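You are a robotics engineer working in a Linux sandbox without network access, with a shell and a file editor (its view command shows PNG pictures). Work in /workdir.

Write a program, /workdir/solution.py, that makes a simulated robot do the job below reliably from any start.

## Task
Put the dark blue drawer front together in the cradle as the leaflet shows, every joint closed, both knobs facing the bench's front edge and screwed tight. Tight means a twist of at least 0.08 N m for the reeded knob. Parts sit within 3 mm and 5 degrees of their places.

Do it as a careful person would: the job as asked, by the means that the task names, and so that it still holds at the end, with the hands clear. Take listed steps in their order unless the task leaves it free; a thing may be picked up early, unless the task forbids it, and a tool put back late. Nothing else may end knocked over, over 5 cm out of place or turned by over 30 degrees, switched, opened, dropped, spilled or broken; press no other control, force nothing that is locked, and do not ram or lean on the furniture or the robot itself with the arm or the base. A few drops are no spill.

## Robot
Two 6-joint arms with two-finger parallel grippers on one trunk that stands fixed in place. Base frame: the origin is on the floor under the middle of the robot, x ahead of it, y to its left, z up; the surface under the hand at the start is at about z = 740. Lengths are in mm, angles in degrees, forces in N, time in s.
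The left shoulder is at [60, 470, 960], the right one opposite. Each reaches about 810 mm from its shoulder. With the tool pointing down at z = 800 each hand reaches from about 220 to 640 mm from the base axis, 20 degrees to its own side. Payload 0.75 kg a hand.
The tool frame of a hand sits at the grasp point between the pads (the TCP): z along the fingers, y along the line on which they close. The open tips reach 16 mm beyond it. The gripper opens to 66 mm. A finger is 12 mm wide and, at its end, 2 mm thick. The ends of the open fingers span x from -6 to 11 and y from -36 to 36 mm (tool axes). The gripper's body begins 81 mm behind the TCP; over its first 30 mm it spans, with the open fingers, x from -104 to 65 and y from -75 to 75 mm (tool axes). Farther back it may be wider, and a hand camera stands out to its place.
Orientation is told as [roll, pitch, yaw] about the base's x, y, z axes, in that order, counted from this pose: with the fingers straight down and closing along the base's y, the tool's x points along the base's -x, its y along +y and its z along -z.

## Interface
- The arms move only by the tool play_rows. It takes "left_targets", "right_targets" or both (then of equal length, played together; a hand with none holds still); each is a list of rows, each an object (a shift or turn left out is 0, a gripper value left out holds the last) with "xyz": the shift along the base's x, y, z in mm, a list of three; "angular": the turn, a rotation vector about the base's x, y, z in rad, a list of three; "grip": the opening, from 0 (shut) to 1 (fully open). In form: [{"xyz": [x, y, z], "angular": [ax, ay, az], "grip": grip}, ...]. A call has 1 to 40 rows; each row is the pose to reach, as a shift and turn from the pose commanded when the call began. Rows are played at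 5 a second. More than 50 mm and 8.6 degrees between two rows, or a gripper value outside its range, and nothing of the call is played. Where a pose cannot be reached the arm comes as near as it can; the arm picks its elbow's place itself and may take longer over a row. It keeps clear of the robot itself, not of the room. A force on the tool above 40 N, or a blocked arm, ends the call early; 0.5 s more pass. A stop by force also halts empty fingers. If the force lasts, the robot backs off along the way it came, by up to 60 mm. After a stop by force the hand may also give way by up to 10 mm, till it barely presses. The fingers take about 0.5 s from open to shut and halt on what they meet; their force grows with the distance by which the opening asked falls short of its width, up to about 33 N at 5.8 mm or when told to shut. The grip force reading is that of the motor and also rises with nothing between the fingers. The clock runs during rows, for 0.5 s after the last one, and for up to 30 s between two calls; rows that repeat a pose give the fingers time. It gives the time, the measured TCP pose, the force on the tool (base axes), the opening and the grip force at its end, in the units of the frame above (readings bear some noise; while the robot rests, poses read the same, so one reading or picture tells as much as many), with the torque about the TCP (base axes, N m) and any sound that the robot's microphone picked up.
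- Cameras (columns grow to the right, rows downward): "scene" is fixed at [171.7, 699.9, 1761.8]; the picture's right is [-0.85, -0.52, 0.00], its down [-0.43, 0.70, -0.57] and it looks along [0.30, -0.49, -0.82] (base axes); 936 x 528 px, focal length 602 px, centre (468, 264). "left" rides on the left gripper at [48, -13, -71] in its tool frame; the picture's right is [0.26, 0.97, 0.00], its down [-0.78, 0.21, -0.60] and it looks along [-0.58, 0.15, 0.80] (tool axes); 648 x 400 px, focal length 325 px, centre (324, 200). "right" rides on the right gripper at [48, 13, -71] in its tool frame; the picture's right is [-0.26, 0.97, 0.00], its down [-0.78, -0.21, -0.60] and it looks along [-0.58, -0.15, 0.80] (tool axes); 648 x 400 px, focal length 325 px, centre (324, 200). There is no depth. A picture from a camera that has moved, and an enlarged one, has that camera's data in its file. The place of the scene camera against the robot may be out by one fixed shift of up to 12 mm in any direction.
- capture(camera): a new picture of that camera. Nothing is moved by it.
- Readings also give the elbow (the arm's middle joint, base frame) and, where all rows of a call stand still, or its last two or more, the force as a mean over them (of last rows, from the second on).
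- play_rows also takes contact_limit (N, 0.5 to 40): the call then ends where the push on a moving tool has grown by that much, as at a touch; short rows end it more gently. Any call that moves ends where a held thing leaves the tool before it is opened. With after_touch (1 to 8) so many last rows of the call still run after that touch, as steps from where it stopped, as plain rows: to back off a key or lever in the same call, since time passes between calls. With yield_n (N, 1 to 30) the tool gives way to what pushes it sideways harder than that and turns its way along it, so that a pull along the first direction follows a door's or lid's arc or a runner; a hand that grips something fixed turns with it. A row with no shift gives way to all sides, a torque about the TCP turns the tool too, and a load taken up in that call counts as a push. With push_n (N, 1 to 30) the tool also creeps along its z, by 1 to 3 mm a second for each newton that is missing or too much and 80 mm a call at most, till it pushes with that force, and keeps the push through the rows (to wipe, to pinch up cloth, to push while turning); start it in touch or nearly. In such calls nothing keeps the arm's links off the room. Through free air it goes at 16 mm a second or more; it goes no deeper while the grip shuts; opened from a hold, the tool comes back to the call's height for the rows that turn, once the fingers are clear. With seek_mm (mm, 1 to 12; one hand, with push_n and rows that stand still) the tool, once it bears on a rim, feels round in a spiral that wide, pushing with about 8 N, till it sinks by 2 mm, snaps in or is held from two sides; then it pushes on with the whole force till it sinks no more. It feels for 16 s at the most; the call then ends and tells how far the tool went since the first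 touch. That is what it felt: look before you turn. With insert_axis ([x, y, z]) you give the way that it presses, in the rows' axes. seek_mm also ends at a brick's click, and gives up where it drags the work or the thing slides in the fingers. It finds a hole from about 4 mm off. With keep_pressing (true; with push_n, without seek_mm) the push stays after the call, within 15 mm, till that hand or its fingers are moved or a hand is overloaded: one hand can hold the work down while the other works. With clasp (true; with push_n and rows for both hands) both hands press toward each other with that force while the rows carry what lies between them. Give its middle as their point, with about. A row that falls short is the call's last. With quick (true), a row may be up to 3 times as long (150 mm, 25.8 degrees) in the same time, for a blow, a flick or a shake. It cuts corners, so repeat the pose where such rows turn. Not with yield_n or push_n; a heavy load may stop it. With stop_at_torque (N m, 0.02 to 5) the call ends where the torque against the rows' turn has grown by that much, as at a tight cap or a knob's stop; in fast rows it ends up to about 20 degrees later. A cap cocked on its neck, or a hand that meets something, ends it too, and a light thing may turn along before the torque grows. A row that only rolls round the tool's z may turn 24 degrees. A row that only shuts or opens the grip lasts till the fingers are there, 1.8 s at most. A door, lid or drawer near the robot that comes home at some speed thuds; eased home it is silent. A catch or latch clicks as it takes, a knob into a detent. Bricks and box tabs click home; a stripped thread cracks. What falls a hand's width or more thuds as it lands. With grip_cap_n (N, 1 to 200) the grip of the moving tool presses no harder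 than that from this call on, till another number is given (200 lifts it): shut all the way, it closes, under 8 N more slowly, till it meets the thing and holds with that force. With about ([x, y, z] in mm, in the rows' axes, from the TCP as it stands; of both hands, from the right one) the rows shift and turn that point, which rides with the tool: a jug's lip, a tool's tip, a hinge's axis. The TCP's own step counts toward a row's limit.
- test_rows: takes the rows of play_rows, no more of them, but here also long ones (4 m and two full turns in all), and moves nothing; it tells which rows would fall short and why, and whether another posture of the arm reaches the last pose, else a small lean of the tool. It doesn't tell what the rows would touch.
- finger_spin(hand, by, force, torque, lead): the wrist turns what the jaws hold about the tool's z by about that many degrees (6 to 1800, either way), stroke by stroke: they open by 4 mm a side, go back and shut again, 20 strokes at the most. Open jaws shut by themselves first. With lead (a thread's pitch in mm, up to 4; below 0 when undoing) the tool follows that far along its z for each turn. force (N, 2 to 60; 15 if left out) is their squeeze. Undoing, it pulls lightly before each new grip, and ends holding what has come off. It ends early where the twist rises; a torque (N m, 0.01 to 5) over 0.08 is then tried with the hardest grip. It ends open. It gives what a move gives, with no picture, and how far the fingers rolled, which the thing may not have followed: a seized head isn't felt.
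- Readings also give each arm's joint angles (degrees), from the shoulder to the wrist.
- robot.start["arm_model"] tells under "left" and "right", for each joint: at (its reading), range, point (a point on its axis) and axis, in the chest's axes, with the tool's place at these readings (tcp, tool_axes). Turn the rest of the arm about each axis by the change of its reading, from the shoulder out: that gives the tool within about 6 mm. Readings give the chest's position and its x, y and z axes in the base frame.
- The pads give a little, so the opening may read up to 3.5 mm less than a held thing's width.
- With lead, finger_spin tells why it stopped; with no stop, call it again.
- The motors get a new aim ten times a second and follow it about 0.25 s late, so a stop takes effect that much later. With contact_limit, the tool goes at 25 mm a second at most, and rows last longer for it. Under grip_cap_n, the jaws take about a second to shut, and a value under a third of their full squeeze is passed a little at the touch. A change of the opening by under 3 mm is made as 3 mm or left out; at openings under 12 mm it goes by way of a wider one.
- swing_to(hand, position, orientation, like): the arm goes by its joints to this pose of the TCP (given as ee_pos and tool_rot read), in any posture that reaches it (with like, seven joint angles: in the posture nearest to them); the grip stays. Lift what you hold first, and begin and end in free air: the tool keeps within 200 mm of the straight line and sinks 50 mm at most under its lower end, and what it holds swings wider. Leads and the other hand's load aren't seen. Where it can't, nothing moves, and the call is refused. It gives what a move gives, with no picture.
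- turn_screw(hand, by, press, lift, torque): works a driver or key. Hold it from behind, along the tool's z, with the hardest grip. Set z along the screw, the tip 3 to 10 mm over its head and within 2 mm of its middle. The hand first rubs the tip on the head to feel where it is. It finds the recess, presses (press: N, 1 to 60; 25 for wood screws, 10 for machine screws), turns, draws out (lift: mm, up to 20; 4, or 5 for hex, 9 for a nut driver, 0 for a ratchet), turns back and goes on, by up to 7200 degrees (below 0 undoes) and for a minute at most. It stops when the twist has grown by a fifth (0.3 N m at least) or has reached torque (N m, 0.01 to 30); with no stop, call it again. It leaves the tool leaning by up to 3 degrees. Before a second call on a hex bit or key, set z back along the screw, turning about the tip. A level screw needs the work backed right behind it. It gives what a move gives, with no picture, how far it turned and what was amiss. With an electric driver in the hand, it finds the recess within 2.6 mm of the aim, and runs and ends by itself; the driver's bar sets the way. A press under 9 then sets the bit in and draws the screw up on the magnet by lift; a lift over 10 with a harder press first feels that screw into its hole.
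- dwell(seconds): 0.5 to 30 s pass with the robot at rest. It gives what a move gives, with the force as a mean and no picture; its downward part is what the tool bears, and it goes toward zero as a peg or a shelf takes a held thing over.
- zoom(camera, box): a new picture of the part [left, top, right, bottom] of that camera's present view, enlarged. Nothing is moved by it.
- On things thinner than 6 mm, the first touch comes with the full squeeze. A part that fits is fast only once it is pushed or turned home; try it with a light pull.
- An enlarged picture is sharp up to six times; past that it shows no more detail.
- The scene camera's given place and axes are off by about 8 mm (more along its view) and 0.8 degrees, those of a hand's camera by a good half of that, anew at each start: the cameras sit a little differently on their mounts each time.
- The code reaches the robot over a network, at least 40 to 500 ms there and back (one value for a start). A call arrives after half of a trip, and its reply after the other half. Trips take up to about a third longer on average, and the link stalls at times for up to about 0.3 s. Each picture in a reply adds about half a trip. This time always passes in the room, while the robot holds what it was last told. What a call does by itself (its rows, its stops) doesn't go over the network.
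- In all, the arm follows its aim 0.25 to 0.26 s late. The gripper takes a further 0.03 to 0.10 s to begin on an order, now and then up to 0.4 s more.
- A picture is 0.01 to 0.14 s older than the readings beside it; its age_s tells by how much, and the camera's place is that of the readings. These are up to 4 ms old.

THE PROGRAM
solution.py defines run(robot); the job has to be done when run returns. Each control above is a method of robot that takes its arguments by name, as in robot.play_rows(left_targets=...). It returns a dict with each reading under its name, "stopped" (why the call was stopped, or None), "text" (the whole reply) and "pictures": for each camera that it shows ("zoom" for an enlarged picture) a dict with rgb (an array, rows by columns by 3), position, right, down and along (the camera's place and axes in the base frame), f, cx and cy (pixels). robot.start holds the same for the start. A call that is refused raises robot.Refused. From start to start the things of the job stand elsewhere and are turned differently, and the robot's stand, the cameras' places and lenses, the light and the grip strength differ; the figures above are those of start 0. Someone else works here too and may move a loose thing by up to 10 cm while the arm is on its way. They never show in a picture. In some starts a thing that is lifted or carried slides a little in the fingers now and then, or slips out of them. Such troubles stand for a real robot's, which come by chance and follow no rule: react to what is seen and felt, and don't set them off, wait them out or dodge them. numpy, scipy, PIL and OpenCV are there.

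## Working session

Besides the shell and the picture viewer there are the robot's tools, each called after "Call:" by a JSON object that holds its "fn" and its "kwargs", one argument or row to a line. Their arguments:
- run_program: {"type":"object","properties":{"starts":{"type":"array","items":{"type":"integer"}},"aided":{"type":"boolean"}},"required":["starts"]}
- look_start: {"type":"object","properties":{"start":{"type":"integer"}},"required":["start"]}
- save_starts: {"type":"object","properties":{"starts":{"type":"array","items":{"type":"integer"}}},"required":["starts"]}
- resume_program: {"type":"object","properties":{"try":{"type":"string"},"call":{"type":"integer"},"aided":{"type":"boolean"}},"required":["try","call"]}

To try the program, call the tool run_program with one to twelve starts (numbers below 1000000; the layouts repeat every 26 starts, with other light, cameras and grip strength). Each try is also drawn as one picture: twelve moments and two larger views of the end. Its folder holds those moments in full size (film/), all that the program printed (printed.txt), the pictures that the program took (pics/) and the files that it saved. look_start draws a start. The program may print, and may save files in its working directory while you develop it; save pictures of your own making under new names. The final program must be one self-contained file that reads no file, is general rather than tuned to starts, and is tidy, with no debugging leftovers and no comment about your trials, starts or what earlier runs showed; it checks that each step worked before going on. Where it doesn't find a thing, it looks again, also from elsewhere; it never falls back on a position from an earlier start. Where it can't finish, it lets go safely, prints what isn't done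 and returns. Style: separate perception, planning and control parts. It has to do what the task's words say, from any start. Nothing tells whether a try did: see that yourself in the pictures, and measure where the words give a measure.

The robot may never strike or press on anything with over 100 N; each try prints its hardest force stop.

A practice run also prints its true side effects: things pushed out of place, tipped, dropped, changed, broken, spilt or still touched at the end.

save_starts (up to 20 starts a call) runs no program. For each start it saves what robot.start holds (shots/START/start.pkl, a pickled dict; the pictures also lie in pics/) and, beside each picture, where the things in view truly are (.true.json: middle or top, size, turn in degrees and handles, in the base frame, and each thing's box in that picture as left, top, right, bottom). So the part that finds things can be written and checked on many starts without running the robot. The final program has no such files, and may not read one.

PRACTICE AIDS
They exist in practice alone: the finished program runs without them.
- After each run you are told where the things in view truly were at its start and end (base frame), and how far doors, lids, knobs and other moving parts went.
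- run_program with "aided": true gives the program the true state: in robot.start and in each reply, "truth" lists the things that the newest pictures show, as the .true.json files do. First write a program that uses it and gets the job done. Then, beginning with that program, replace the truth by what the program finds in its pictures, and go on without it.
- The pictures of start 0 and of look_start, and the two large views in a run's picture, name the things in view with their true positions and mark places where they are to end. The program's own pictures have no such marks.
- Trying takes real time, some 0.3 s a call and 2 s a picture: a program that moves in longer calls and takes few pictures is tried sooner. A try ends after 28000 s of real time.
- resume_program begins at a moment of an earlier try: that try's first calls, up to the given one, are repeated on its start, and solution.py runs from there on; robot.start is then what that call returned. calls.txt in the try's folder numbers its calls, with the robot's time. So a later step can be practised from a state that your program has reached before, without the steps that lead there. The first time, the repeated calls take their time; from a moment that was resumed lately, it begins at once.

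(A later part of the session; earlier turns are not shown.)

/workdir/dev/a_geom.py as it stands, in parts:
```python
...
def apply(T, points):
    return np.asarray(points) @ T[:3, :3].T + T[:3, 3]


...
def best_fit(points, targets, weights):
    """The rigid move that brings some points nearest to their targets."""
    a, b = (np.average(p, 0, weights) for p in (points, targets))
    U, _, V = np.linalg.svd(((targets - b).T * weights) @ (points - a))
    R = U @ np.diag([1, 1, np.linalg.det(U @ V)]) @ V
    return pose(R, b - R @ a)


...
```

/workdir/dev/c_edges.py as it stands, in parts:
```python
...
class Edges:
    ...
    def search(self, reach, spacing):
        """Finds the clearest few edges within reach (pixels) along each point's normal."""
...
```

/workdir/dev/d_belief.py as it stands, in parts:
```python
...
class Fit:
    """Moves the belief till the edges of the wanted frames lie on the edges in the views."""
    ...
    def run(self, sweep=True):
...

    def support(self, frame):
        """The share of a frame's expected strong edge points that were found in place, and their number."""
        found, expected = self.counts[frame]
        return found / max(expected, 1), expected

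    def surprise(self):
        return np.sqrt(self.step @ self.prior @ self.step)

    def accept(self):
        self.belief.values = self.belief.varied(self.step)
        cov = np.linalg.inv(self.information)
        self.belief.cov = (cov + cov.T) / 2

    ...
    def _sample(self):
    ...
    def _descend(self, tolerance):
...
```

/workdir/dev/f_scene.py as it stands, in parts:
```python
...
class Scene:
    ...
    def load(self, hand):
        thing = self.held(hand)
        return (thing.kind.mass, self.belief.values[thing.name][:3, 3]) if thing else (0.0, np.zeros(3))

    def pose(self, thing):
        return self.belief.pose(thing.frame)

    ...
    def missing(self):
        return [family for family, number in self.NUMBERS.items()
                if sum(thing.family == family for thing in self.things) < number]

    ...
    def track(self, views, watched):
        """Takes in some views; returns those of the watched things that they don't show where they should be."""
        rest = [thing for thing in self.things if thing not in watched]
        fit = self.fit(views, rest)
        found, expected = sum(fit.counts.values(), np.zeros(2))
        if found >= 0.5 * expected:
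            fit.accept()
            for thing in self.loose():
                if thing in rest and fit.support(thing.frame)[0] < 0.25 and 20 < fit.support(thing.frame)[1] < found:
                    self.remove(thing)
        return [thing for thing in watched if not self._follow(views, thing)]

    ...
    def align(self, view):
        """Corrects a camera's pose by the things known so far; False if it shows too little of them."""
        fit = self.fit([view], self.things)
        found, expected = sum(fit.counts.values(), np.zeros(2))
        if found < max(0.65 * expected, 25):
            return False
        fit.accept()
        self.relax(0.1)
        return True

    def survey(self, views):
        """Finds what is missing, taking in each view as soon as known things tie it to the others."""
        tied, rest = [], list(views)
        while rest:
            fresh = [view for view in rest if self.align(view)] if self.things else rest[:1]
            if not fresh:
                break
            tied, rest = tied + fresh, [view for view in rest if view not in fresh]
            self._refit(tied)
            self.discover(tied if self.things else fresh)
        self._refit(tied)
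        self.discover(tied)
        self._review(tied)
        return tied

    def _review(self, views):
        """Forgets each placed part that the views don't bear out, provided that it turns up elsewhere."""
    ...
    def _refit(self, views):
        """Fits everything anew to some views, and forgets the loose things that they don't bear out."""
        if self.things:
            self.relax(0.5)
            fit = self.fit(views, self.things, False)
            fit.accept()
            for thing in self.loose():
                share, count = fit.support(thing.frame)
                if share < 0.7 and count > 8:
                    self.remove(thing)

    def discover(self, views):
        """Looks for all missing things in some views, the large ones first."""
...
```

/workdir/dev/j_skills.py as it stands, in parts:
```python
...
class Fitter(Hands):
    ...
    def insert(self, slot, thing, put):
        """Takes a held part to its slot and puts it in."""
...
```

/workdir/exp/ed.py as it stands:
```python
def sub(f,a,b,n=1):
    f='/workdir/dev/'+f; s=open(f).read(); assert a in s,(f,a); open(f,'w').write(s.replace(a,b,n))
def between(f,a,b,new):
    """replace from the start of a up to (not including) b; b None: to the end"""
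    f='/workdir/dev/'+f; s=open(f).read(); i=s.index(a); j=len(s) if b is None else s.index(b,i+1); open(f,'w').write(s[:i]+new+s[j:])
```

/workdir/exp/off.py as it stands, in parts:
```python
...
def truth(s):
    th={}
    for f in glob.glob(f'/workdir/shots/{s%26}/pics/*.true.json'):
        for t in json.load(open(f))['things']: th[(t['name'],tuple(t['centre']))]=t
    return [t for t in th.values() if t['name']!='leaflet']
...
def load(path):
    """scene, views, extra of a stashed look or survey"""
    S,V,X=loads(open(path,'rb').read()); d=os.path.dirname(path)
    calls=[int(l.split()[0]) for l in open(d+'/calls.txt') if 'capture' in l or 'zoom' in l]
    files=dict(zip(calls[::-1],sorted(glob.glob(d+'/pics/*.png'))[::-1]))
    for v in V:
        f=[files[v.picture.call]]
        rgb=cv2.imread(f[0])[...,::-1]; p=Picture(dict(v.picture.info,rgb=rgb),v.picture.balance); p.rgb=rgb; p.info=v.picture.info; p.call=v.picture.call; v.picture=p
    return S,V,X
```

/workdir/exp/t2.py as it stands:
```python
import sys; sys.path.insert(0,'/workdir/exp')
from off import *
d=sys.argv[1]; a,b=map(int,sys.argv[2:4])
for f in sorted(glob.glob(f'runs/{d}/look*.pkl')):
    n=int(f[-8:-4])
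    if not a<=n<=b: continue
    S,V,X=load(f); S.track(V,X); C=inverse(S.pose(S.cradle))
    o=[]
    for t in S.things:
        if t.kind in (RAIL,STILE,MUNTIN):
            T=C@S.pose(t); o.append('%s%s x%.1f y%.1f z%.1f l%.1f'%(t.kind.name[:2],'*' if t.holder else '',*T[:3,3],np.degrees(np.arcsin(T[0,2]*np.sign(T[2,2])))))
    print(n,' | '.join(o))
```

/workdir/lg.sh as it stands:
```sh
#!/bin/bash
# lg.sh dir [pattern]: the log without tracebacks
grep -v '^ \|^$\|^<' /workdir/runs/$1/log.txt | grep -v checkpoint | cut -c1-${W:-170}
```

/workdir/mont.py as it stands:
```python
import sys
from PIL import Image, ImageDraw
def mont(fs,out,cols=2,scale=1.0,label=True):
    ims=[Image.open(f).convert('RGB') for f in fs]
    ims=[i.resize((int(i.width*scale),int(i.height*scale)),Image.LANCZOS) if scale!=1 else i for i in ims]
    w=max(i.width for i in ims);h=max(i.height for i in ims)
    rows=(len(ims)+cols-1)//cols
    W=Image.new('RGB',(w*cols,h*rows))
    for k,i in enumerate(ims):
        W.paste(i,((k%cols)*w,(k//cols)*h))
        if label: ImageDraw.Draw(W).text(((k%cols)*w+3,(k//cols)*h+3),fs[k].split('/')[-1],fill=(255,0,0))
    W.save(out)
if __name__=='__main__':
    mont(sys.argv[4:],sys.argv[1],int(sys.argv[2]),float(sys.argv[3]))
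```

```bash
cd /workdir && sed -i "s|sorted(glob.glob(d+'/pics/\*.png'))\[::-1\]|sorted(glob.glob(d+'/pics/*.png'),key=lambda f:int(os.path.basename(f).split('_')[0]))[::-1]|" exp/off.py && python3 exp/t2.py 019_start13 885 980; cat runs/019_start13/pics/992_left.json | head -c 600
```

```text
885 mu x-3.6 y-0.6 z106.2 l-2.0 | st x-3.5 y157.7 z107.8 l-2.5 | st x-3.4 y-157.1 z106.7 l-2.7 | ra x-6.4 y0.2 z179.8 l-2.7 | ra x-0.4 y0.0 z34.3 l-0.3
890 mu x-3.7 y-0.7 z106.3 l-1.9 | st x-3.4 y156.7 z107.8 l-2.2 | st x-3.5 y-157.2 z106.8 l-2.6 | ra x-6.2 y0.0 z179.5 l-2.3 | ra x-0.7 y0.0 z34.6 l-0.7
893 mu x-3.6 y-0.7 z106.2 l-1.9 | st x-3.5 y156.7 z107.8 l-2.1 | st x-3.4 y-157.2 z106.7 l-2.6 | ra x-6.1 y-0.1 z179.5 l-2.4 | ra x-0.6 y0.0 z34.5 l-0.7
897 mu x-3.1 y-0.7 z106.2 l-1.5 | st x-3.1 y156.8 z107.8 l-2.0 | st x-2.8 y-157.2 z106.7 l-2.2 | ra* x-5.5 y-0.0 z179.8 l-2.0 | ra x-0.5 y0.0 z34.5 l-0.3
900 mu x-3.4 y-0.9 z106.5 l-0.7 | st x-3.4 y156.8 z107.9 l-1.7 | st x-3.3 y-157.1 z106.9 l-1.8 | ra* x-5.6 y-0.8 z179.5 l-2.2 | ra x-1.1 y0.0 z34.9 l-1.6
906 mu x-0.6 y-0.8 z106.5 l1.1 | st x-0.4 y156.9 z107.9 l0.2 | st x-0.5 y-157.1 z107.0 l-0.1 | ra* x0.3 y1.0 z179.3 l-0.0 | ra x-0.7 y0.1 z34.9 l0.4
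911 mu x-3.8 y-0.9 z106.5 l-1.2 | st x-3.5 y156.8 z107.9 l-2.0 | st x-3.9 y-157.1 z107.0 l-2.4 | ra x-6.0 y-0.7 z179.5 l-2.0 | ra x-1.4 y0.1 z35.1 l-1.2
916 mu x-4.7 y-1.4 z107.1 l-1.9 | st x-2.4 y156.2 z107.8 l-2.3 | st x-3.3 y-157.0 z106.6 l-2.8 | ra x-6.0 y0.7 z179.6 l-2.4 | ra x-0.6 y-0.3 z35.1 l-0.9
921 mu x-4.2 y-1.5 z106.8 l-2.0 | st x-2.3 y156.1 z107.7 l-2.3 | st x-3.2 y-157.1 z106.4 l-2.6 | ra x-5.8 y0.7 z179.8 l-2.3 | ra x-0.4 y-0.4 z34.9 l-0.8
924 mu x-4.1 y-1.5 z106.7 l-2.0 | st x-2.3 y156.1 z107.7 l-2.3 | st x-3.2 y-157.1 z106.3 l-2.6 | ra x-5.8 y0.9 z180.1 l-2.2 | ra x-0.4 y-0.4 z34.9 l-0.8
928 mu x-3.9 y-1.5 z106.7 l-1.8 | st x-3.1 y156.9 z107.6 l-2.9 | st x-3.2 y-157.1 z106.3 l-2.6 | ra* x-6.1 y0.5 z180.0 l-0.9 | ra x-0.3 y-0.3 z34.8 l-0.7
931 mu x-3.9 y-1.5 z106.7 l-1.9 | st x-3.3 y157.0 z107.6 l-3.2 | st x-3.2 y-157.1 z106.3 l-2.6 | ra* x-6.9 y0.3 z179.4 l-1.6 | ra x-0.3 y-0.3 z34.9 l-0.6
937 mu x-4.4 y-1.5 z106.7 l-2.6 | st x-3.5 y157.0 z107.6 l-3.4 | st x-3.7 y-157.1 z106.2 l-3.1 | ra* x-0.1 y0.3 z180.6 l0.1 | ra x-0.3 y-0.3 z34.8 l-0.6
942 mu x-3.7 y-1.5 z106.7 l-1.8 | st x-3.0 y157.2 z107.4 l-2.9 | st x-2.8 y-157.1 z106.3 l-2.3 | ra x-5.7 y0.7 z179.9 l-1.7 | ra x-0.4 y-0.3 z34.8 l-0.4
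947 mu x-2.9 y-0.8 z106.4 l-2.5 | st x-2.8 y158.0 z107.7 l-3.0 | st x-2.7 y-157.2 z106.1 l-2.4 | ra x-6.0 y0.8 z180.1 l-3.5 | ra x-0.3 y0.1 z34.6 l0.7
952 mu x-3.5 y-0.9 z106.7 l-2.2 | st x-3.6 y157.7 z108.1 l-3.0 | st x-3.0 y-157.0 z106.1 l-2.3 | ra x-5.5 y0.9 z179.7 l-3.0 | ra x-0.5 y0.1 z34.8 l0.7
955 mu x-3.5 y-0.9 z106.7 l-2.2 | st x-3.7 y157.7 z108.2 l-3.0 | st x-2.9 y-157.0 z106.0 l-2.3 | ra x-5.5 y0.9 z179.6 l-3.0 | ra x-0.5 y0.0 z34.8 l0.7
960 mu x-3.3 y-0.8 z106.2 l-1.6 | st x-4.1 y157.6 z108.2 l-3.1 | st x-3.1 y-157.0 z105.9 l-2.3 | ra* x-6.4 y0.5 z179.9 l-2.2 | ra x-0.6 y0.0 z34.7 l0.2
963 mu x-3.7 y-0.8 z106.2 l-1.7 | st x-4.2 y157.6 z108.2 l-3.0 | st x-3.2 y-157.0 z105.8 l-2.3 | ra* x-6.6 y0.6 z179.8 l-2.0 | ra x-0.6 y0.0 z34.6 l-0.1
969 mu x-0.3 y-0.8 z106.3 l0.8 | st x-0.6 y157.7 z108.3 l-0.4 | st x0.2 y-157.0 z106.0 l0.3 | ra* x0.4 y0.0 z179.7 l0.1 | ra x-0.2 y0.0 z34.7 l2.0
974 mu x-3.3 y-0.7 z106.2 l-1.4 | st x-1.0 y158.4 z107.7 l-1.9 | st x-3.0 y-156.9 z106.2 l-2.1 | ra x-5.8 y0.5 z181.3 l-1.7 | ra x-0.7 y0.1 z34.8 l0.1
979 mu x-2.3 y-0.0 z106.9 l-1.0 | st x-1.1 y158.4 z107.7 l-2.6 | st x-2.8 y-157.3 z106.8 l-2.1 | ra x-5.9 y0.1 z179.6 l-3.6 | ra x-0.5 y-0.0 z34.9 l1.1
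{"position": [505.7, 116.8, 1048.4], "right": [-0.9369, -0.0586, 0.3447], "down": [-0.3006, 0.6384, -0.7086], "along": [-0.1785, -0.7675, -0.6157], "f": 324.9, "cx": 324.0, "cy": 200.0, "age_s": 0.038}
```

```bash
cd /workdir && W=330 ./lg.sh 019_start13 | awk -F'[][ ]' '$2>=62 && $2<=150' | cut -c1-150 | head -90
```

```text
[62 93]     look upright 26 d0.3/0.2 55/57 77/77   ERR [  0.5 -11.9  -1.8]
[62 93]   held w45 at[-8. -0. -6.] z[1.  0.  0.3] x[-0.3 -0.   1. ] width 44.0
[62 93] INSERT left stile left cost 0.1 q [ 62.  38.  91. -93.  58. 125.]
[64 99]     look upright 26 d0.2/0.0 0/0 58/58   ERR [  0.1 -11.3  -0.6]
[68 108]     look upright 26 d0.4/0.4 118/131 86/89   ERR [-2.5 -9.6  1. ]
[68 108]     lift 35.9..36.1 aside 1.4 [-2.5  0.6 36. ] rot [ 0.1 -1.1 -0.1] lean 3.3 F [-3.  9.  2.]
[72 111]     look upright 26 d0.1/0.3 117/133 96/98   ERR [-2.5 -9.   1.1]
[72 111]     lift 23.1..23.2 aside 0.4 [ 0.5  0.2 23.2] rot [ 0.   0.4 -0.5] lean 3.1 F [-3.  5.  2.]
[72 111]   STEP left stile 20.0 [0. 0. 0.]
[73 112]     lift 22.2..22.4 aside 1.5 [ 0.6 -0.6 22.3] rot [ 0.2 -0.7  0.1] lean 3.1 F [-5. 11.  8.]
[74 113]     lift 22.1..22.3 aside 1.8 [ 0.3 -0.9 22.2] rot [-0.  -0.9  0.2] lean 3.1 F [ 3. -2. 12.]
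[76 113]     look upright 26 d0.1/0.2 113/128 99/101   ERR [-2.7 -8.8  1.3]
[76 113]     lift 22.2..22.4 aside 1.7 [ 0.1 -0.5 22.3] rot [-0.  -1.2  0.2] lean 3.2 F [ 3. -2. 12.]
[82 117]     look upright 26 d0.1/0.4 119/135 96/99   ERR [-2.5 -8.8  0.6]
[82 117]     lift 23.6..23.7 aside 0.9 [ 0.7 -0.6 23.7] rot [-0.1  0.2 -0. ] lean 2.9 F [-6. 11.  4.]
[82 117]   STEP left stile 20.0 [0. 0. 0.]
[83 118]     lift 22.0..22.2 aside 1.7 [ 0.6 -1.2 22.1] rot [ 0.2 -0.7  0. ] lean 2.9 F [-0.  1.  7.]
[84 120]     lift 22.0..22.1 aside 1.7 [ 0.6 -0.9 22.1] rot [-0.1 -0.6  0.1] lean 2.9 F [ 2. -1. 12.]
[86 120]     look upright 26 d0.1/0.2 122/134 98/101   ERR [-1.8 -8.   1.1]
[86 120]     lift 22.1..22.2 aside 1.4 [ 1.  -0.8 22.1] rot [-0.1 -0.   0.1] lean 2.5 F [ 2. -1. 12.]
[91 122]     look upright 26 d0.1/0.1 130/137 97/99   ERR [-2.3 -8.9  1.5]
[91 122]     lift 23.4..23.7 aside 0.5 [ 1.6  0.3 23.6] rot [-0.4  0.3 -0.1] lean 2.4 F [  6. -12.  -7.]
[91 122]   STEP left stile 20.0 [1.6 0.  0. ]
[92 124]     lift 22.4..22.5 aside 3.1 [ 2.  -1.4 22.4] rot [ 0.1 -0.6 -0.2] lean 2.4 F [-6. 10.  8.]
[93 125]     lift 22.3..22.4 aside 2.6 [ 1.6 -1.  22.4] rot [-0.2 -0.4  0.1] lean 2.4 F [ 2.  1. 11.]
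[95 125]     look upright 26 d0.1/0.7 124/135 96/99   ERR [-2.3 -8.2  2.2]
[95 125]     lift 22.1..22.3 aside 3.3 [ 1.7 -1.  22.2] rot [-0.1 -1.   0.2] lean 2.4 F [ 2.  1. 11.]
[99 127]     look upright 26 d0.1/0.3 128/138 97/99   ERR [-1.7 -8.1  0.7]
[99 127]     lift 23.5..23.6 aside 0.5 [-2.1  0.2 23.6] rot [ 0.1 -0.1  0.1] lean 2.5 F [ 3. -8. -6.]
[99 127]   STEP left stile 20.0 [-1.6 -0.   0. ]
[100 129]     lift 21.7..21.9 aside 2.4 [-0.8 -2.  21.8] rot [-0.3 -0.6 -0.3] lean 2.5 F [-8.  8.  6.]
[101 130]     lift 21.6..22.1 aside 2.8 [-0.7 -1.7 21.9] rot [-0.9 -0.4 -0. ] lean 2.5 F [ 4. -4. 11.]
[103 130]     look upright 26 d0.1/0.6 126/136 99/101   ERR [-1.6 -9.   2.4]
[103 130]     lift 22.0..22.6 aside 2.8 [-1.4 -1.7 22.3] rot [-0.9 -1.3  0.1] lean 2.8 F [ 4. -4. 11.]
[108 133]     look upright 26 d0.1/0.2 124/135 99/101   ERR [-2.2 -8.3  1.2]
[108 133]     lift 24.0..24.2 aside 0.6 [ 0.3 -1.  24.1] rot [-0.3 -0.2 -0. ] lean 2.6 F [  6. -12.  -8.]
[108 133]   STEP left stile 20.0 [ 0.  -1.6  0. ]
[109 134]     lift 21.6..21.8 aside 3.8 [ 0.9 -3.2 21.7] rot [-0.3 -0.4  0.1] lean 2.6 F [-6. 12.  7.]
[110 136]     lift 21.5..21.6 aside 3.8 [ 0.9 -3.3 21.6] rot [-0.2 -0.3  0.1] lean 2.6 F [ 5. -7. 12.]
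[112 136]     look upright 26 d0.1/0.1 126/133 99/102   ERR [-2.5 -8.6  1.1]
[112 136]     lift 22.0..22.1 aside 4.0 [ 1.5 -3.3 22.1] rot [-0.2 -0.2  0.1] lean 2.3 F [ 5. -7. 12.]
[115 137]     look upright 26 d1.8/1.2 126/137 89/100 99/101   ERR [-2.1 -8.8  1.1]
[115 137]     lift 21.9..22.2 aside 1.3 [ 0.1  1.5 22.1] rot [-0.4  0.7  1.2] lean 2.3 F [  6. -12.  -6.]
[118 138]     look upright 26 d0.7/0.4 125/135 97/99   ERR [-1.7 -8.7  0.8]
[118 138]     lift 22.6..22.7 aside 0.4 [-0.6  1.6 22.7] rot [-0.  -0.3  0.5] lean 2.3 F [  5. -12.  -7.]
[118 138]   STEP left stile 20.0 [0.  1.6 0. ]
[119 140]     lift 21.8..22.0 aside 1.4 [ 0.4  0.7 21.9] rot [ 0.2 -0.5 -0.4] lean 2.3 F [-3.  3.  8.]
[120 141]     lift 21.8..21.9 aside 1.3 [ 0.5  1.2 21.9] rot [-0.2 -0.3 -0.1] lean 2.3 F [ 2.  1. 12.]
[122 141]     look upright 26 d0.2/0.7 119/134 97/100   ERR [-2.6 -8.2  2.4]
[122 141]     lift 22.2..22.3 aside 0.9 [ 0.1  1.1 22.3] rot [-0.2  0.2  0.2] lean 2.5 F [ 2.  1. 12.]
[127 144]     look upright 26 d0.1/0.2 116/134 94/99   ERR [-3.4 -8.8  1.3]
[127 144]     lift 22.3..22.4 aside 0.9 [ 3.6  0.5 22.3] rot [ 0.3  0.2 -0. ] lean 2.3 F [ 6. -9. -6.]
[127 144]   STEP left stile 20.0 [3. 0. 0.]
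[128 145]     lift 22.0..22.0 aside 3.9 [ 3.1 -1.2 22. ] rot [ 0.  -0.4 -0.2] lean 2.3 F [-5. 10.  8.]
[129 146]     lift 21.9..22.1 aside 4.2 [ 3.4 -1.  22. ] rot [-0.3 -0.4 -0.1] lean 2.3 F [ 5. -5. 11.]
[131 146]     look upright 26 d0.0/0.0 117/134 98/101   ERR [-2.7 -8.3  2. ]
[131 146]     lift 21.9..22.1 aside 4.2 [ 3.3 -1.1 22. ] rot [-0.3 -0.5 -0.1] lean 2.4 F [ 5. -5. 11.]
[135 148]     look upright 26 d0.0/0.3 128/137 99/100   ERR [-2.7 -8.   1. ]
[135 148]     lift 24.7..24.8 aside 1.1 [-2.5  0.3 24.7] rot [ 0.1 -0.4 -0.1] lean 2.3 F [  6. -11.  -7.]
[138 149]     look upright 26 d0.1/0.1 123/135 100/101   ERR [-3.5 -8.1  0.5]
[138 149]     lift 23.2..23.3 aside 0.2 [-3.1  0.2 23.3] rot [-0.1 -0.1  0.3] lean 2.2 F [-6. 12.  4.]
[138 149]   STEP left stile 20.0 [-3. -0.  0.]
[139 151]     lift 21.5..21.6 aside 2.3 [-2.4 -1.6 21.6] rot [ 0.1 -0.6 -0.4] lean 2.2 F [-1. -1.  7.]
[140 152]     lift 21.4..21.6 aside 2.8 [-2.8 -1.2 21.5] rot [-0.2 -0.3 -0.1] lean 2.2 F [ 2. -1. 10.]
[142 152]     look upright 26 d0.2/0.2 126/137 94/96   ERR [-3.5 -8.7  2. ]
[142 152]     lift 21.7..21.8 aside 2.7 [-2.1 -1.4 21.7] rot [-0.2  0.  -0.2] lean 1.7 F [ 2. -1. 10.]
[142 152]     lift 21.7..21.8 aside 2.7 [-2.1 -1.4 21.7] rot [-0.2  0.  -0.2] lean 1.7 F [ 2. -1. 10.]
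[143 153] SETBACK Setback("the left stile won't go in") ['fill', 'deliver', 'insert', 'fit', 'enter']
[143 153] INSERT left stile left cost 0.1 q [ 61.  37.  91. -93.  56. 125.]
[145 155]     look upright 26 d0.1/0.2 0/0 59/59   ERR [-1.9 -8.   0.6]
[149 158]     look upright 26 d5.7/3.2 127/151 58/85 78/81   ERR [-1.9 -8.   0.7]
[149 158]     lift 26.4..26.7 aside 5.8 [ 3.4  0.2 26.5] rot [-0.2 -1.9 -0. ] lean -0.0 F [ 2. -2.  2.]
```

```bash
cd /workdir/runs/019_start13 && python3 ../../mont.py /tmp/a.png 1 1.1 look0068.jpg look0076.jpg look0149.jpg; W=330 ../../lg.sh 019_start13 | awk -F'[][ ]' '$2<=62' | cut -c1-250 | grep -v lift
```

```text
[11 10] survey tied 8 of 8 mu19[397 234 750] mu26[510 201 750] mu32[329 193 750] ra42[ 309 -160  750] ra46[ 393 -100  763] kn53[466 328 740] pa59[ 567 -271  748] cr63[ 467 -103  740] pa69[ 469 -556  748] kn73[ 443 -344  740] [] 9s
[13 24]     look rail 42 d1.0/0.4 99/102 113/120   ERR [-4.7 -3.5 -0.2]
[15 27]     look upright 32 d0.8/0.5 95/102 43/45   ERR [-3.8 -3.4 -0.1]
[17 33]     look rail 42 d0.6/0.9 58/94 34/34   ERR [-4.5 -3.1  0.4]
[18 34] PICK rail 46 right w20 at[ 0. -4. 12.] z[ 0.   0.3 -1. ] x[0.  1.  0.3] cost 0.2 q [ 43.  31.  94.  15.  45. 121.] bottom rail
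[21 46]     look rail 46 d0.7/0.1 124/124 92/92   ERR [-3.5  7.3  1.2]
[23 48]     look rail 46 d0.2/0.1 103/104 92/92   ERR [-3.6  7.4  1.1]
[28 53]     look rail 46 d0.3/0.3 84/84 75/75   ERR [-4.1  7.5 -0.2]
[28 53]   held w20 at[-0. -6. 12.] z[ 0.   0.3 -1. ] x[0.  1.  0.3] width 19.4
[28 53] INSERT bottom rail right cost 0.1 q [ 37.  39.  73.  13.  59. 121.]
[30 55]     look rail 46 d0.2/0.1 83/83 75/75   ERR [-3.7  8.6  0.1]
[34 62]     look rail 46 d0.5/0.3 141/159 81/86   ERR [-1.9  8.   0.3]
[37 63]     look rail 46 d0.0/0.1 136/150 98/105   ERR [-1.8  7.1  0.1]
[37 63]   STEP bottom rail 22 [0. 0. 0.]
[40 64]     look rail 46 d0.1/0.0 113/127 86/93 92/102   ERR [-1.   7.2  0.1]
[40 64]   PUSH bottom rail 5
[46 70]     look rail 46 d1.2/1.6 100/108 97/121 119/122   ERR [-1.3  6.8 -0.5]
[52 75]     look rail 46 d1.0/3.2 162/181 130/132   ERR [-3.3  7.7  1.5]
[53 76] PICK upright 26 left w45 at[-8.  0. -6.] z[1.  0.  0.3] x[-0.3  0.   1. ] cost 0.3 q [24. 43. 75. 17. 61. 90.] left stile
[55 87]     look upright 26 d2.2/0.0 70/72 69/69   ERR [  0.6 -12.2  -1.5]
[57 88]     look upright 26 d0.6/0.1 34/39 82/82   ERR [  0.6 -12.2  -1.7]
[62 93]     look upright 26 d0.3/0.2 55/57 77/77   ERR [  0.5 -11.9  -1.8]
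[62 93]   held w45 at[-8. -0. -6.] z[1.  0.  0.3] x[-0.3 -0.   1. ] width 44.0
[62 93] INSERT left stile left cost 0.1 q [ 62.  38.  91. -93.  58. 125.]
```

View /tmp/a.png

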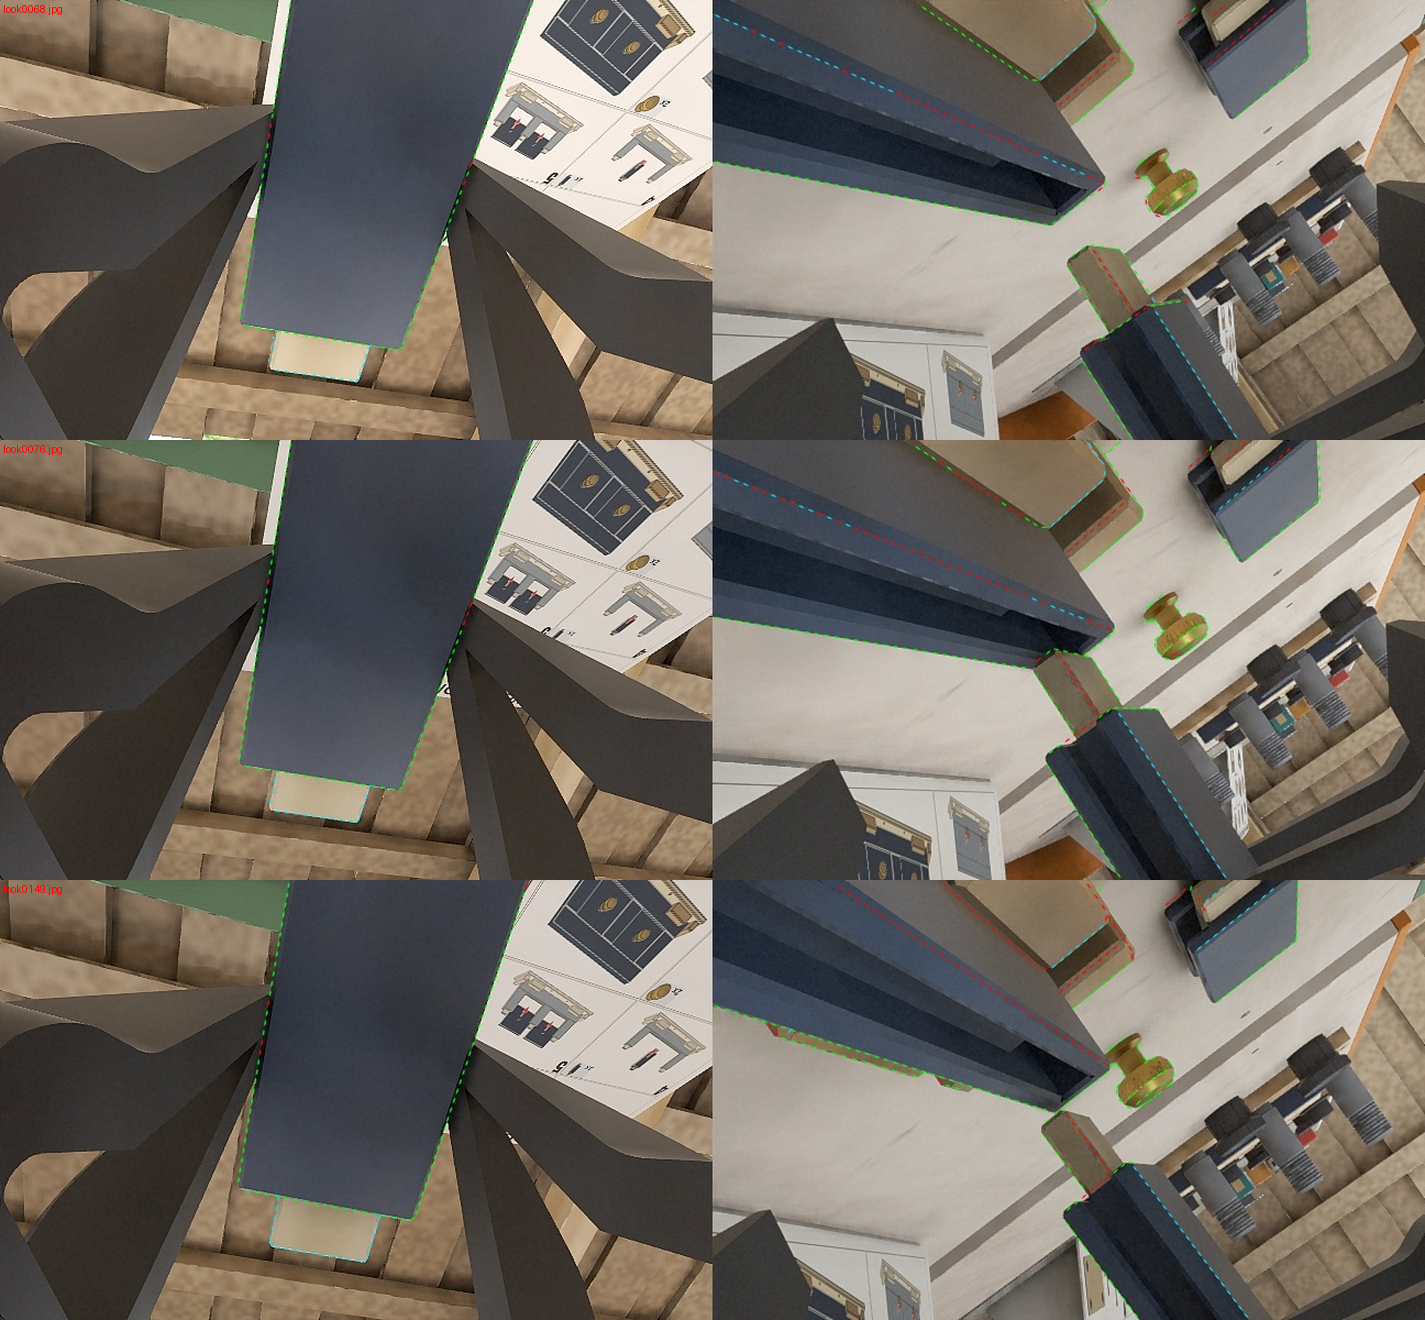

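```bash
cd /workdir && cat exp/s1.py && python3 exp/s1.py runs/019_start13/survey0011.pkl v
```

```text
import sys; sys.path.insert(0,'/workdir/exp')
from off import *
S,V,_=load(sys.argv[1]); s=int(sys.argv[1].split('start')[1].split('/')[0])
old=Scene._try
def tr(self,views,family,kind,T):
    r=old(self,views,family,kind,T); print('  try',len(views),family,T[:3,3].round(),'->',r[2][:3,3].round(),'%.2f'%r[0]); return r
if len(sys.argv)>2: Scene._try=tr
t0=time.time(); tied=S.survey(V); print(len(tied),len(V),'%.1fs'%(time.time()-t0),compare(S,s),S.missing())
f=S.fit(tied,S.things,False); print([(t.name,'%.2f/%d'%f.support(t.frame)) for t in S.things])
sheet([draw(S,[v]) for v in V],3)
  try 1 panel [ 480. -558.  750.] -> [ 481. -558.  749.] 0.85
  try 1 panel [ 480. -558.  750.] -> [ 481. -557.  751.] 0.86
  try 1 panel [366. 204. 750.] -> [366. 204. 751.] 0.50
  try 1 panel [366. 204. 750.] -> [371. 204. 750.] 0.52
  try 1 panel [366. 204. 750.] -> [366. 204. 751.] 0.50
  try 1 panel [366. 204. 750.] -> [371. 204. 750.] 0.54
  try 1 upright [507. 201. 750.] -> [510. 199. 750.] 0.79
  try 1 upright [399. 234. 750.] -> [399. 231. 750.] 0.87
  try 1 upright [333. 189. 750.] -> [332. 188. 750.] 0.72
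  try 1 upright [318. 210. 762.] -> [318. 210. 762.] 0.37
  try 1 upright [513. 222. 762.] -> [507. 218. 763.] 0.32
  try 1 upright [405. 255. 762.] -> [405. 253. 763.] 0.73
  try 1 upright [507. 201. 750.] -> [510. 199. 750.] 0.83
  try 1 upright [333. 189. 750.] -> [332. 188. 750.] 0.72
  try 1 upright [318. 210. 762.] -> [318. 210. 762.] 0.37
  try 1 upright [513. 219. 762.] -> [511. 219. 762.] 0.18
  try 1 upright [489. 228. 762.] -> [498. 219. 763.] 0.45
  try 1 upright [654. 186. 750.] -> [656. 183. 750.] 0.30
  try 1 upright [333. 189. 750.] -> [332. 188. 750.] 0.78
  try 1 upright [318. 210. 762.] -> [319. 210. 762.] 0.37
  try 1 upright [654. 186. 750.] -> [658. 184. 750.] 0.35
  try 1 upright [648. 192. 762.] -> [649. 186. 763.] 0.38
  try 1 upright [342. 213. 762.] -> [341. 212. 763.] 0.45
  try 1 knob [468. 324. 740.] -> [466. 323. 740.] 0.55
  try 1 knob [ 816. -744.  740.] -> [ 813. -747.  740.] 0.29
  try 1 knob [ 258. -675.  740.] -> [ 259. -669.  740.] 0.50
  try 6 rail [ 312. -144.  750.] -> [ 311. -156.  750.] 0.88
  try 6 rail [ 312. -102.  750.] -> [ 313. -104.  750.] 0.42
  try 6 rail [399. -66. 762.] -> [396. -69. 762.] 0.59
  try 6 rail [315. -63. 750.] -> [315. -63. 750.] 0.31
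  try 6 rail [318. -96. 762.] -> [ 322. -109.  763.] 0.44
  try 6 rail [ 315. -120.  762.] -> [ 309. -127.  763.] 0.23
  try 6 rail [399. -66. 762.] -> [396. -69. 762.] 0.59
  try 6 rail [393. -42. 762.] -> [394. -44. 763.] 0.58
  try 6 rail [378. -78. 762.] -> [394. -88. 763.] 0.69
  try 6 cradle [ 456. -111.  740.] -> [ 454. -111.  740.] 0.40
  try 6 cradle [450. 138. 740.] -> [461. 137. 740.] 0.14
  try 6 cradle [ 507. -627.  740.] -> [ 504. -628.  740.] 0.10
  try 6 knob [468. 330. 740.] -> [468. 331. 741.] 0.77
  try 6 knob [ 258. -657.  740.] -> [ 261. -658.  740.] 0.50
  try 6 knob [ 402. -744.  740.] -> [ 399. -749.  740.] 0.30
  try 6 knob [ 258. -657.  740.] -> [ 261. -658.  740.] 0.50
  try 6 knob [ 402. -744.  740.] -> [ 399. -749.  740.] 0.30
  try 6 knob [ 816. -747.  740.] -> [ 812. -752.  740.] 0.33
  try 8 panel [ 561. -270.  750.] -> [ 564. -270.  750.] 0.81
  try 8 panel [ 561. -270.  750.] -> [ 556. -273.  759.] 0.51
  try 8 cradle [ 462. -108.  740.] -> [ 466. -102.  740.] 0.69
  try 8 cradle [468. 132. 740.] -> [473. 129. 740.] 0.11
  try 8 cradle [ 498. -558.  740.] -> [ 501. -561.  740.] 0.12
  try 8 knob [ 441. -342.  740.] -> [ 441. -342.  740.] 0.57
  try 8 knob [ 249. -471.  740.] -> [ 251. -470.  740.] 0.38
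  try 8 knob [ 816. -756.  740.] -> [ 806. -761.  740.] 0.50
  try 8 panel [ 468. -555.  750.] -> [ 469. -556.  748.] 0.92
  try 8 panel [ 468. -555.  750.] -> [ 470. -561.  745.] 0.65
  try 8 knob [ 444. -345.  740.] -> [ 443. -344.  740.] 0.73
  try 8 knob [ 249. -471.  740.] -> [ 252. -469.  740.] 0.38
  try 8 knob [ 777. -750.  740.] -> [ 770. -750.  740.] 0.33
8 8 11.6s up/mu[-6 -4  0] up/st[-5 -5  0] up/st[-5 -4  0] ra/ra[-6 -4  0] ra/ra[-6  7  1] kn/kn[-6 -5  1] pa/pa[-4  7 -2] cradle [ 466.9 -102.8] 0.3 pa/pa[-6  7  4] kn/kn[-3  7  0] []
[('upright 19', '1.00/113'), ('upright 26', '0.88/106'), ('upright 32', '0.96/134'), ('rail 42', '0.90/183'), ('rail 46', '0.97/117'), ('knob 53', '0.83/54'), ('panel 59', '0.94/64'), ('cradle 63', '0.80/218'), ('panel 69', '0.97/71'), ('knob 73', '0.80/20')]
```

View /tmp/a.png

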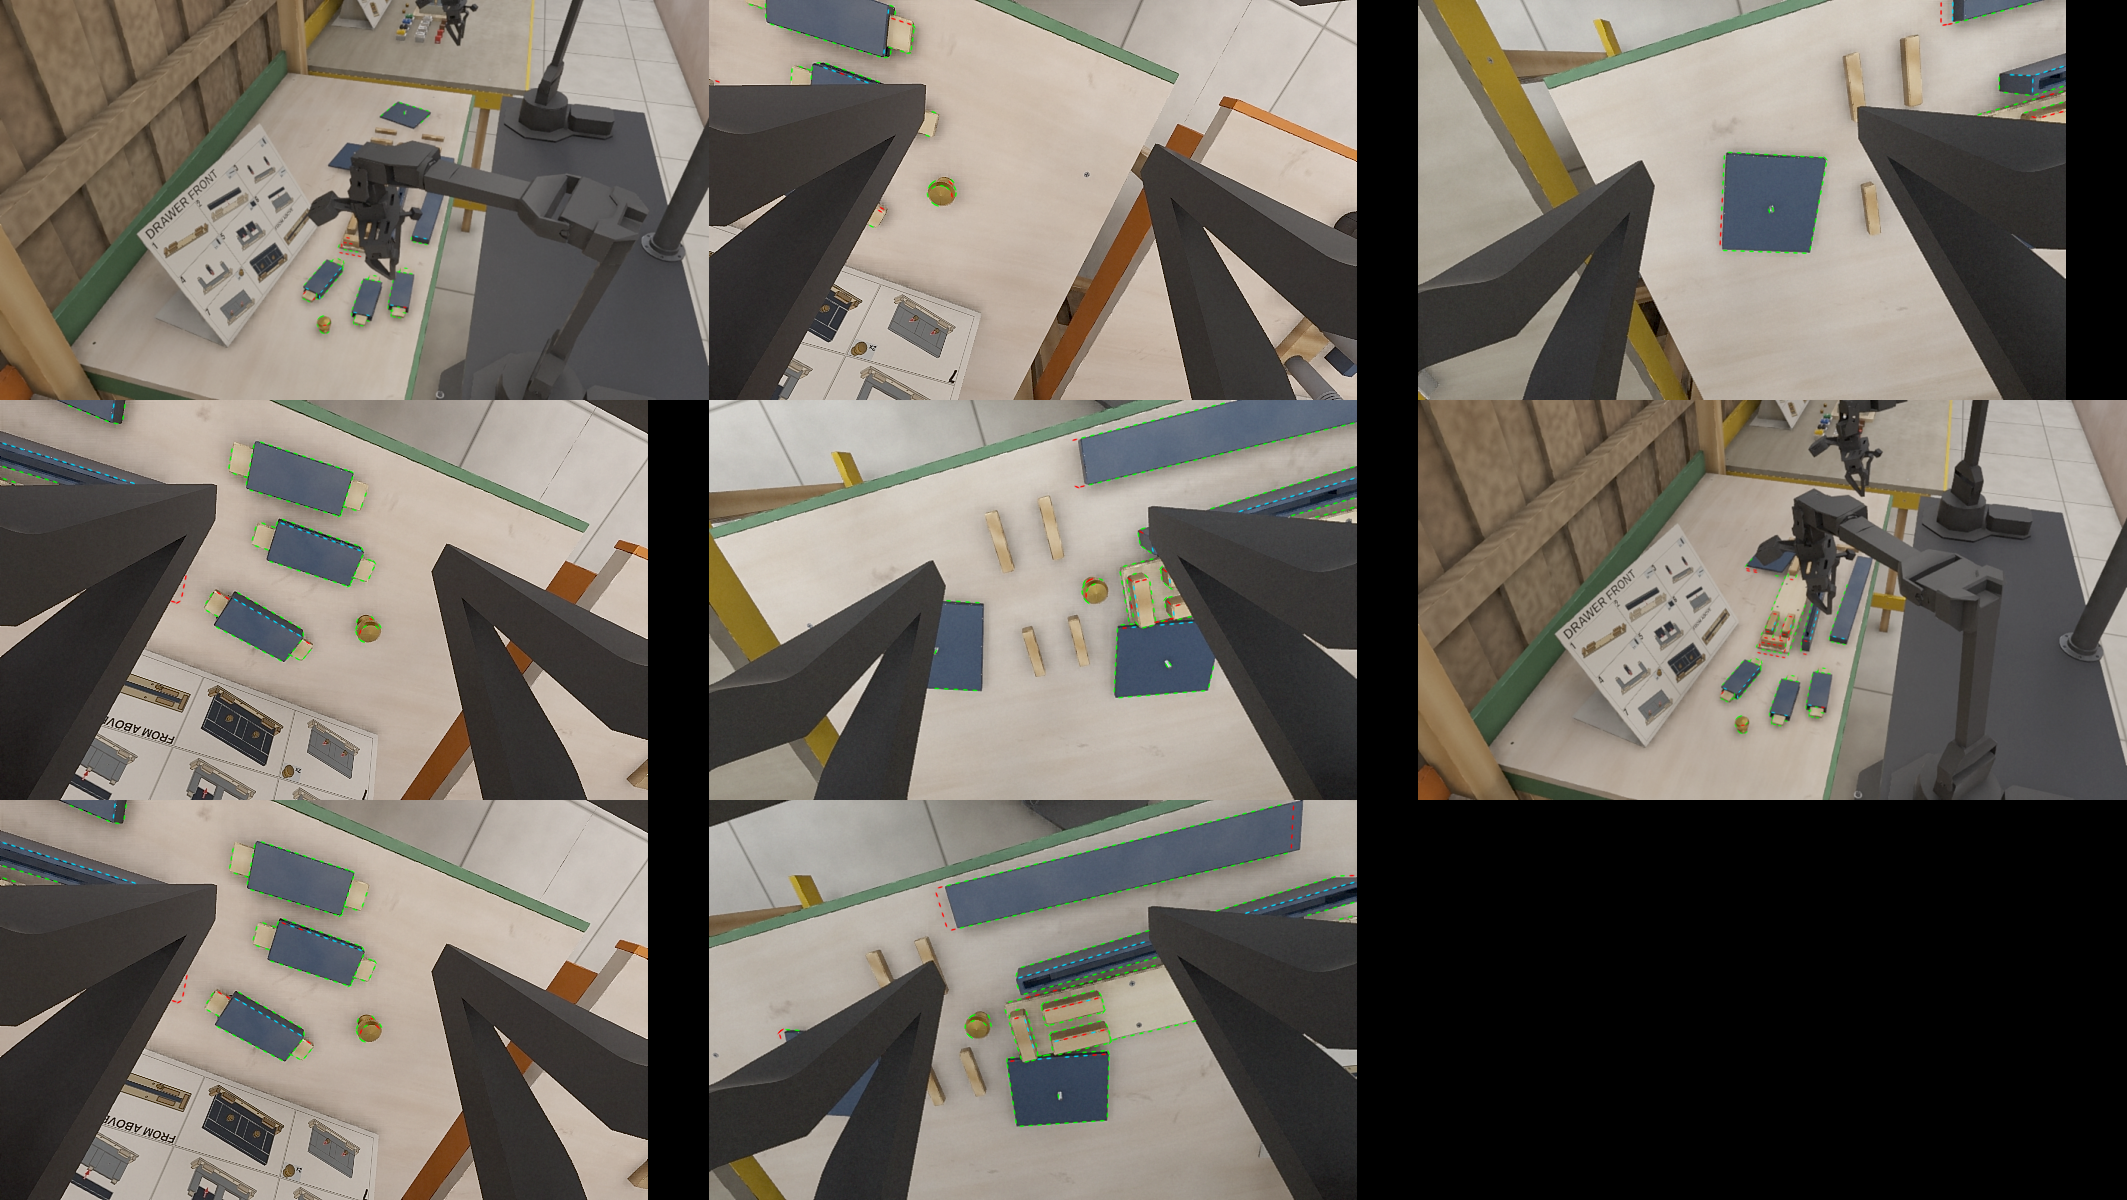

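```bash
cd /workdir && cp -r dev dev_019 && cat > exp/e1.py <<'E'
import sys; sys.path.insert(0,'/workdir/exp')
from ed import *
sub('d_belief.py','''    def support(self, frame):''','''    def reach_out(self):
        """Draws the belief toward edges that lie far off, as the ends of long things may."""
        for tolerances in ((16, 12), (8, 6)):
            self._sample()
            for edges in self.edges:
                edges.search(tolerances[0] + 6, self.spacing)
            for tolerance in tolerances:
                self._descend(tolerance)
        return self

    def total(self):
        """The numbers of all strong edge points that were found and that were expected."""
        return sum(self.counts.values(), np.zeros(2))

    def support(self, frame):''')
sub('d_belief.py','''    def surprise(self):
        return np.sqrt(self.step @ self.prior @ self.step)

''','')
sub('f_scene.py','''        fit = self.fit(views, rest)
        found, expected = sum(fit.counts.values(), np.zeros(2))''','''        fit = self.fit(views, rest)
        found, expected = fit.total()''')
sub('f_scene.py','''        fit = self.fit([view], self.things)
        found, expected = sum(fit.counts.values(), np.zeros(2))''','''        fit = self.fit([view], self.things)
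        found, expected = fit.total()''')
sub('f_scene.py','''            fit = self.fit(views, self.things, False)
            fit.accept()
''','''            fit = self.fit(views, self.things, False)
            wide = Fit(self.belief, fit.views, fit.wanted).reach_out().run(False)
            fit = max(fit, wide, key=lambda fit: fit.total()[0])
            fit.accept()
''')
sub('f_scene.py','''        self.discover(tied)
        self._review(tied)''','''        if self.missing():
            self.discover(tied)
            self._refit(tied)
        self._review(tied)''')
E
python3 exp/e1.py; grep -n surprise dev/*.py
cat > exp/s2.py <<'E'
import sys; sys.path.insert(0,'/workdir/exp')
from off import *
for f in sys.argv[1:]:
    S,V,_=load(f); s=int(f.split('start')[1].split('/')[0]); t0=time.time(); tied=S.survey(V); tr=truth(s); E=[]
    for t in S.things:
        if t.family=='cradle': continue
        T=S.pose(t); c=apply(T,(t.kind.probes.min(0)+t.kind.probes.max(0))/2); m=min(tr,key=lambda x:np.linalg.norm(x['centre']-c))
        if np.linalg.norm(c-m['centre'])<25: E.append((c,np.array(m['centre'],float)))
    a,b=map(np.array,zip(*E)); r=apply(best_fit(a,b,np.ones(len(a))),a)-b
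    fit=S.fit(tied,S.things,False)
    print(f.split('/')[1],len(tied),len(a),'%.0fs'%(time.time()-t0),'ptp',np.ptp(r,axis=0).round(1),'mean',(a-b).mean(0).round(1),'%d/%d'%tuple(sum(fit.counts.values())),S.missing(),flush=True)
E
F=$(ls runs/01[89]*/survey0011.pkl); (DEV=dev_019 python3 exp/s2.py $F > /tmp/old.txt 2>&1 &) ; python3 exp/s2.py $F > /tmp/new.txt 2>&1; sleep 2; paste -d'\n' /tmp/old.txt /tmp/new.txt
```

```text
018_start0 7 9 7s ptp [2.4 6.5 4.2] mean [ 0.2  4.8 -0.3] 1111/1163 []
018_start0 7 9 7s ptp [2.8 8.2 5.9] mean [-0.4  5.2 -0.7] 1097/1144 []
018_start1 7 8 6s ptp [1.3 2.7 1.4] mean [ 1.4 -0.5 -0.3] 1237/1282 ['knob']
018_start1 7 8 7s ptp [1.4 2.6 1.5] mean [ 1.2 -0.2 -0.3] 1248/1292 ['knob']
018_start10 8 9 6s ptp [13.9  1.3  8.2] mean [-1.   2.9 -1.4] 1243/1310 []
018_start10 8 9 7s ptp [13.7  1.3 10. ] mean [-0.8  3.1 -1.7] 1247/1311 []
018_start12 8 9 7s ptp [1.5 2.6 1.7] mean [ 6.2 -1.9  0.1] 1374/1420 []
018_start12 8 9 8s ptp [1.4 2.6 1.6] mean [ 6.1 -1.8  0.1] 1373/1421 []
018_start13 8 8 10s ptp [1.4 1.6 2.3] mean [-8.3  0.5 -0.4] 993/1073 []
018_start13 8 8 11s ptp [1.4 1.6 2.2] mean [-8.5  0.1 -0.4] 990/1073 []
018_start17 8 9 8s ptp [1.9 3.3 1.3] mean [-0.3  5.2 -0. ] 1157/1223 []
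018_start17 8 9 9s ptp [2.  2.8 1.3] mean [1.5 6.3 0.1] 1147/1214 []
018_start2 8 9 7s ptp [1.4 1.7 1.3] mean [ 3.6 -0.2  0.1] 1289/1327 []
018_start2 8 9 8s ptp [1.4 1.7 1.3] mean [ 3.6 -0.2  0.1] 1289/1327 []
018_start20 8 9 7s ptp [2.2 5.2 1.8] mean [4.4 6.8 0.1] 1418/1482 []
018_start20 8 9 8s ptp [2.1 5.5 1.8] mean [4.2 6.9 0.1] 1401/1469 []
018_start23 8 9 4s ptp [3.8 5.1 3.5] mean [-0.5 -0.  -0.2] 1205/1266 []
018_start23 8 9 6s ptp [3.9 5.2 3.3] mean [-0.5 -0.3 -0.2] 1198/1261 []
018_start4 8 9 8s ptp [4.3 3.3 6.3] mean [-7.7 -7.8  0.3] 1371/1431 []
018_start4 8 9 7s ptp [1.6 3.8 1.8] mean [-2.6 -3.7  0. ] 1400/1432 []
018_start6 7 9 7s ptp [1.7 1.7 1. ] mean [ 6.9 -5.5  0.3] 1092/1152 []
018_start6 8 9 8s ptp [1.5 2.2 1.4] mean [ 8.5 -4.   0.1] 1132/1194 []
018_start9 8 9 6s ptp [2.2 2.4 1.6] mean [ 4.8 -3.4 -0.1] 1345/1407 []
018_start9 8 9 7s ptp [2.2 2.2 1.8] mean [ 4.7 -3.4 -0.1] 1340/1400 []
019_start10 8 9 6s ptp [13.3  1.3  7.4] mean [ 0.1  2.1 -1.1] 1236/1314 []
019_start10 8 9 7s ptp [13.2  1.5  8.4] mean [ 0.2  2.1 -1.2] 1241/1315 []
019_start13 8 9 11s ptp [ 3.6 12.8  5.3] mean [-5.3  0.8  0.5] 978/1080 []
019_start13 8 8 11s ptp [1.2 1.5 2.3] mean [-8.7  0.3 -0.4] 988/1064 []
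019_start9 8 9 7s ptp [2.1 2.2 1.9] mean [ 5.2 -3.6 -0.1] 1344/1399 []
019_start9 8 9 7s ptp [2.1 2.2 1.9] mean [ 5.2 -3.6 -0.1] 1344/1399 []
```

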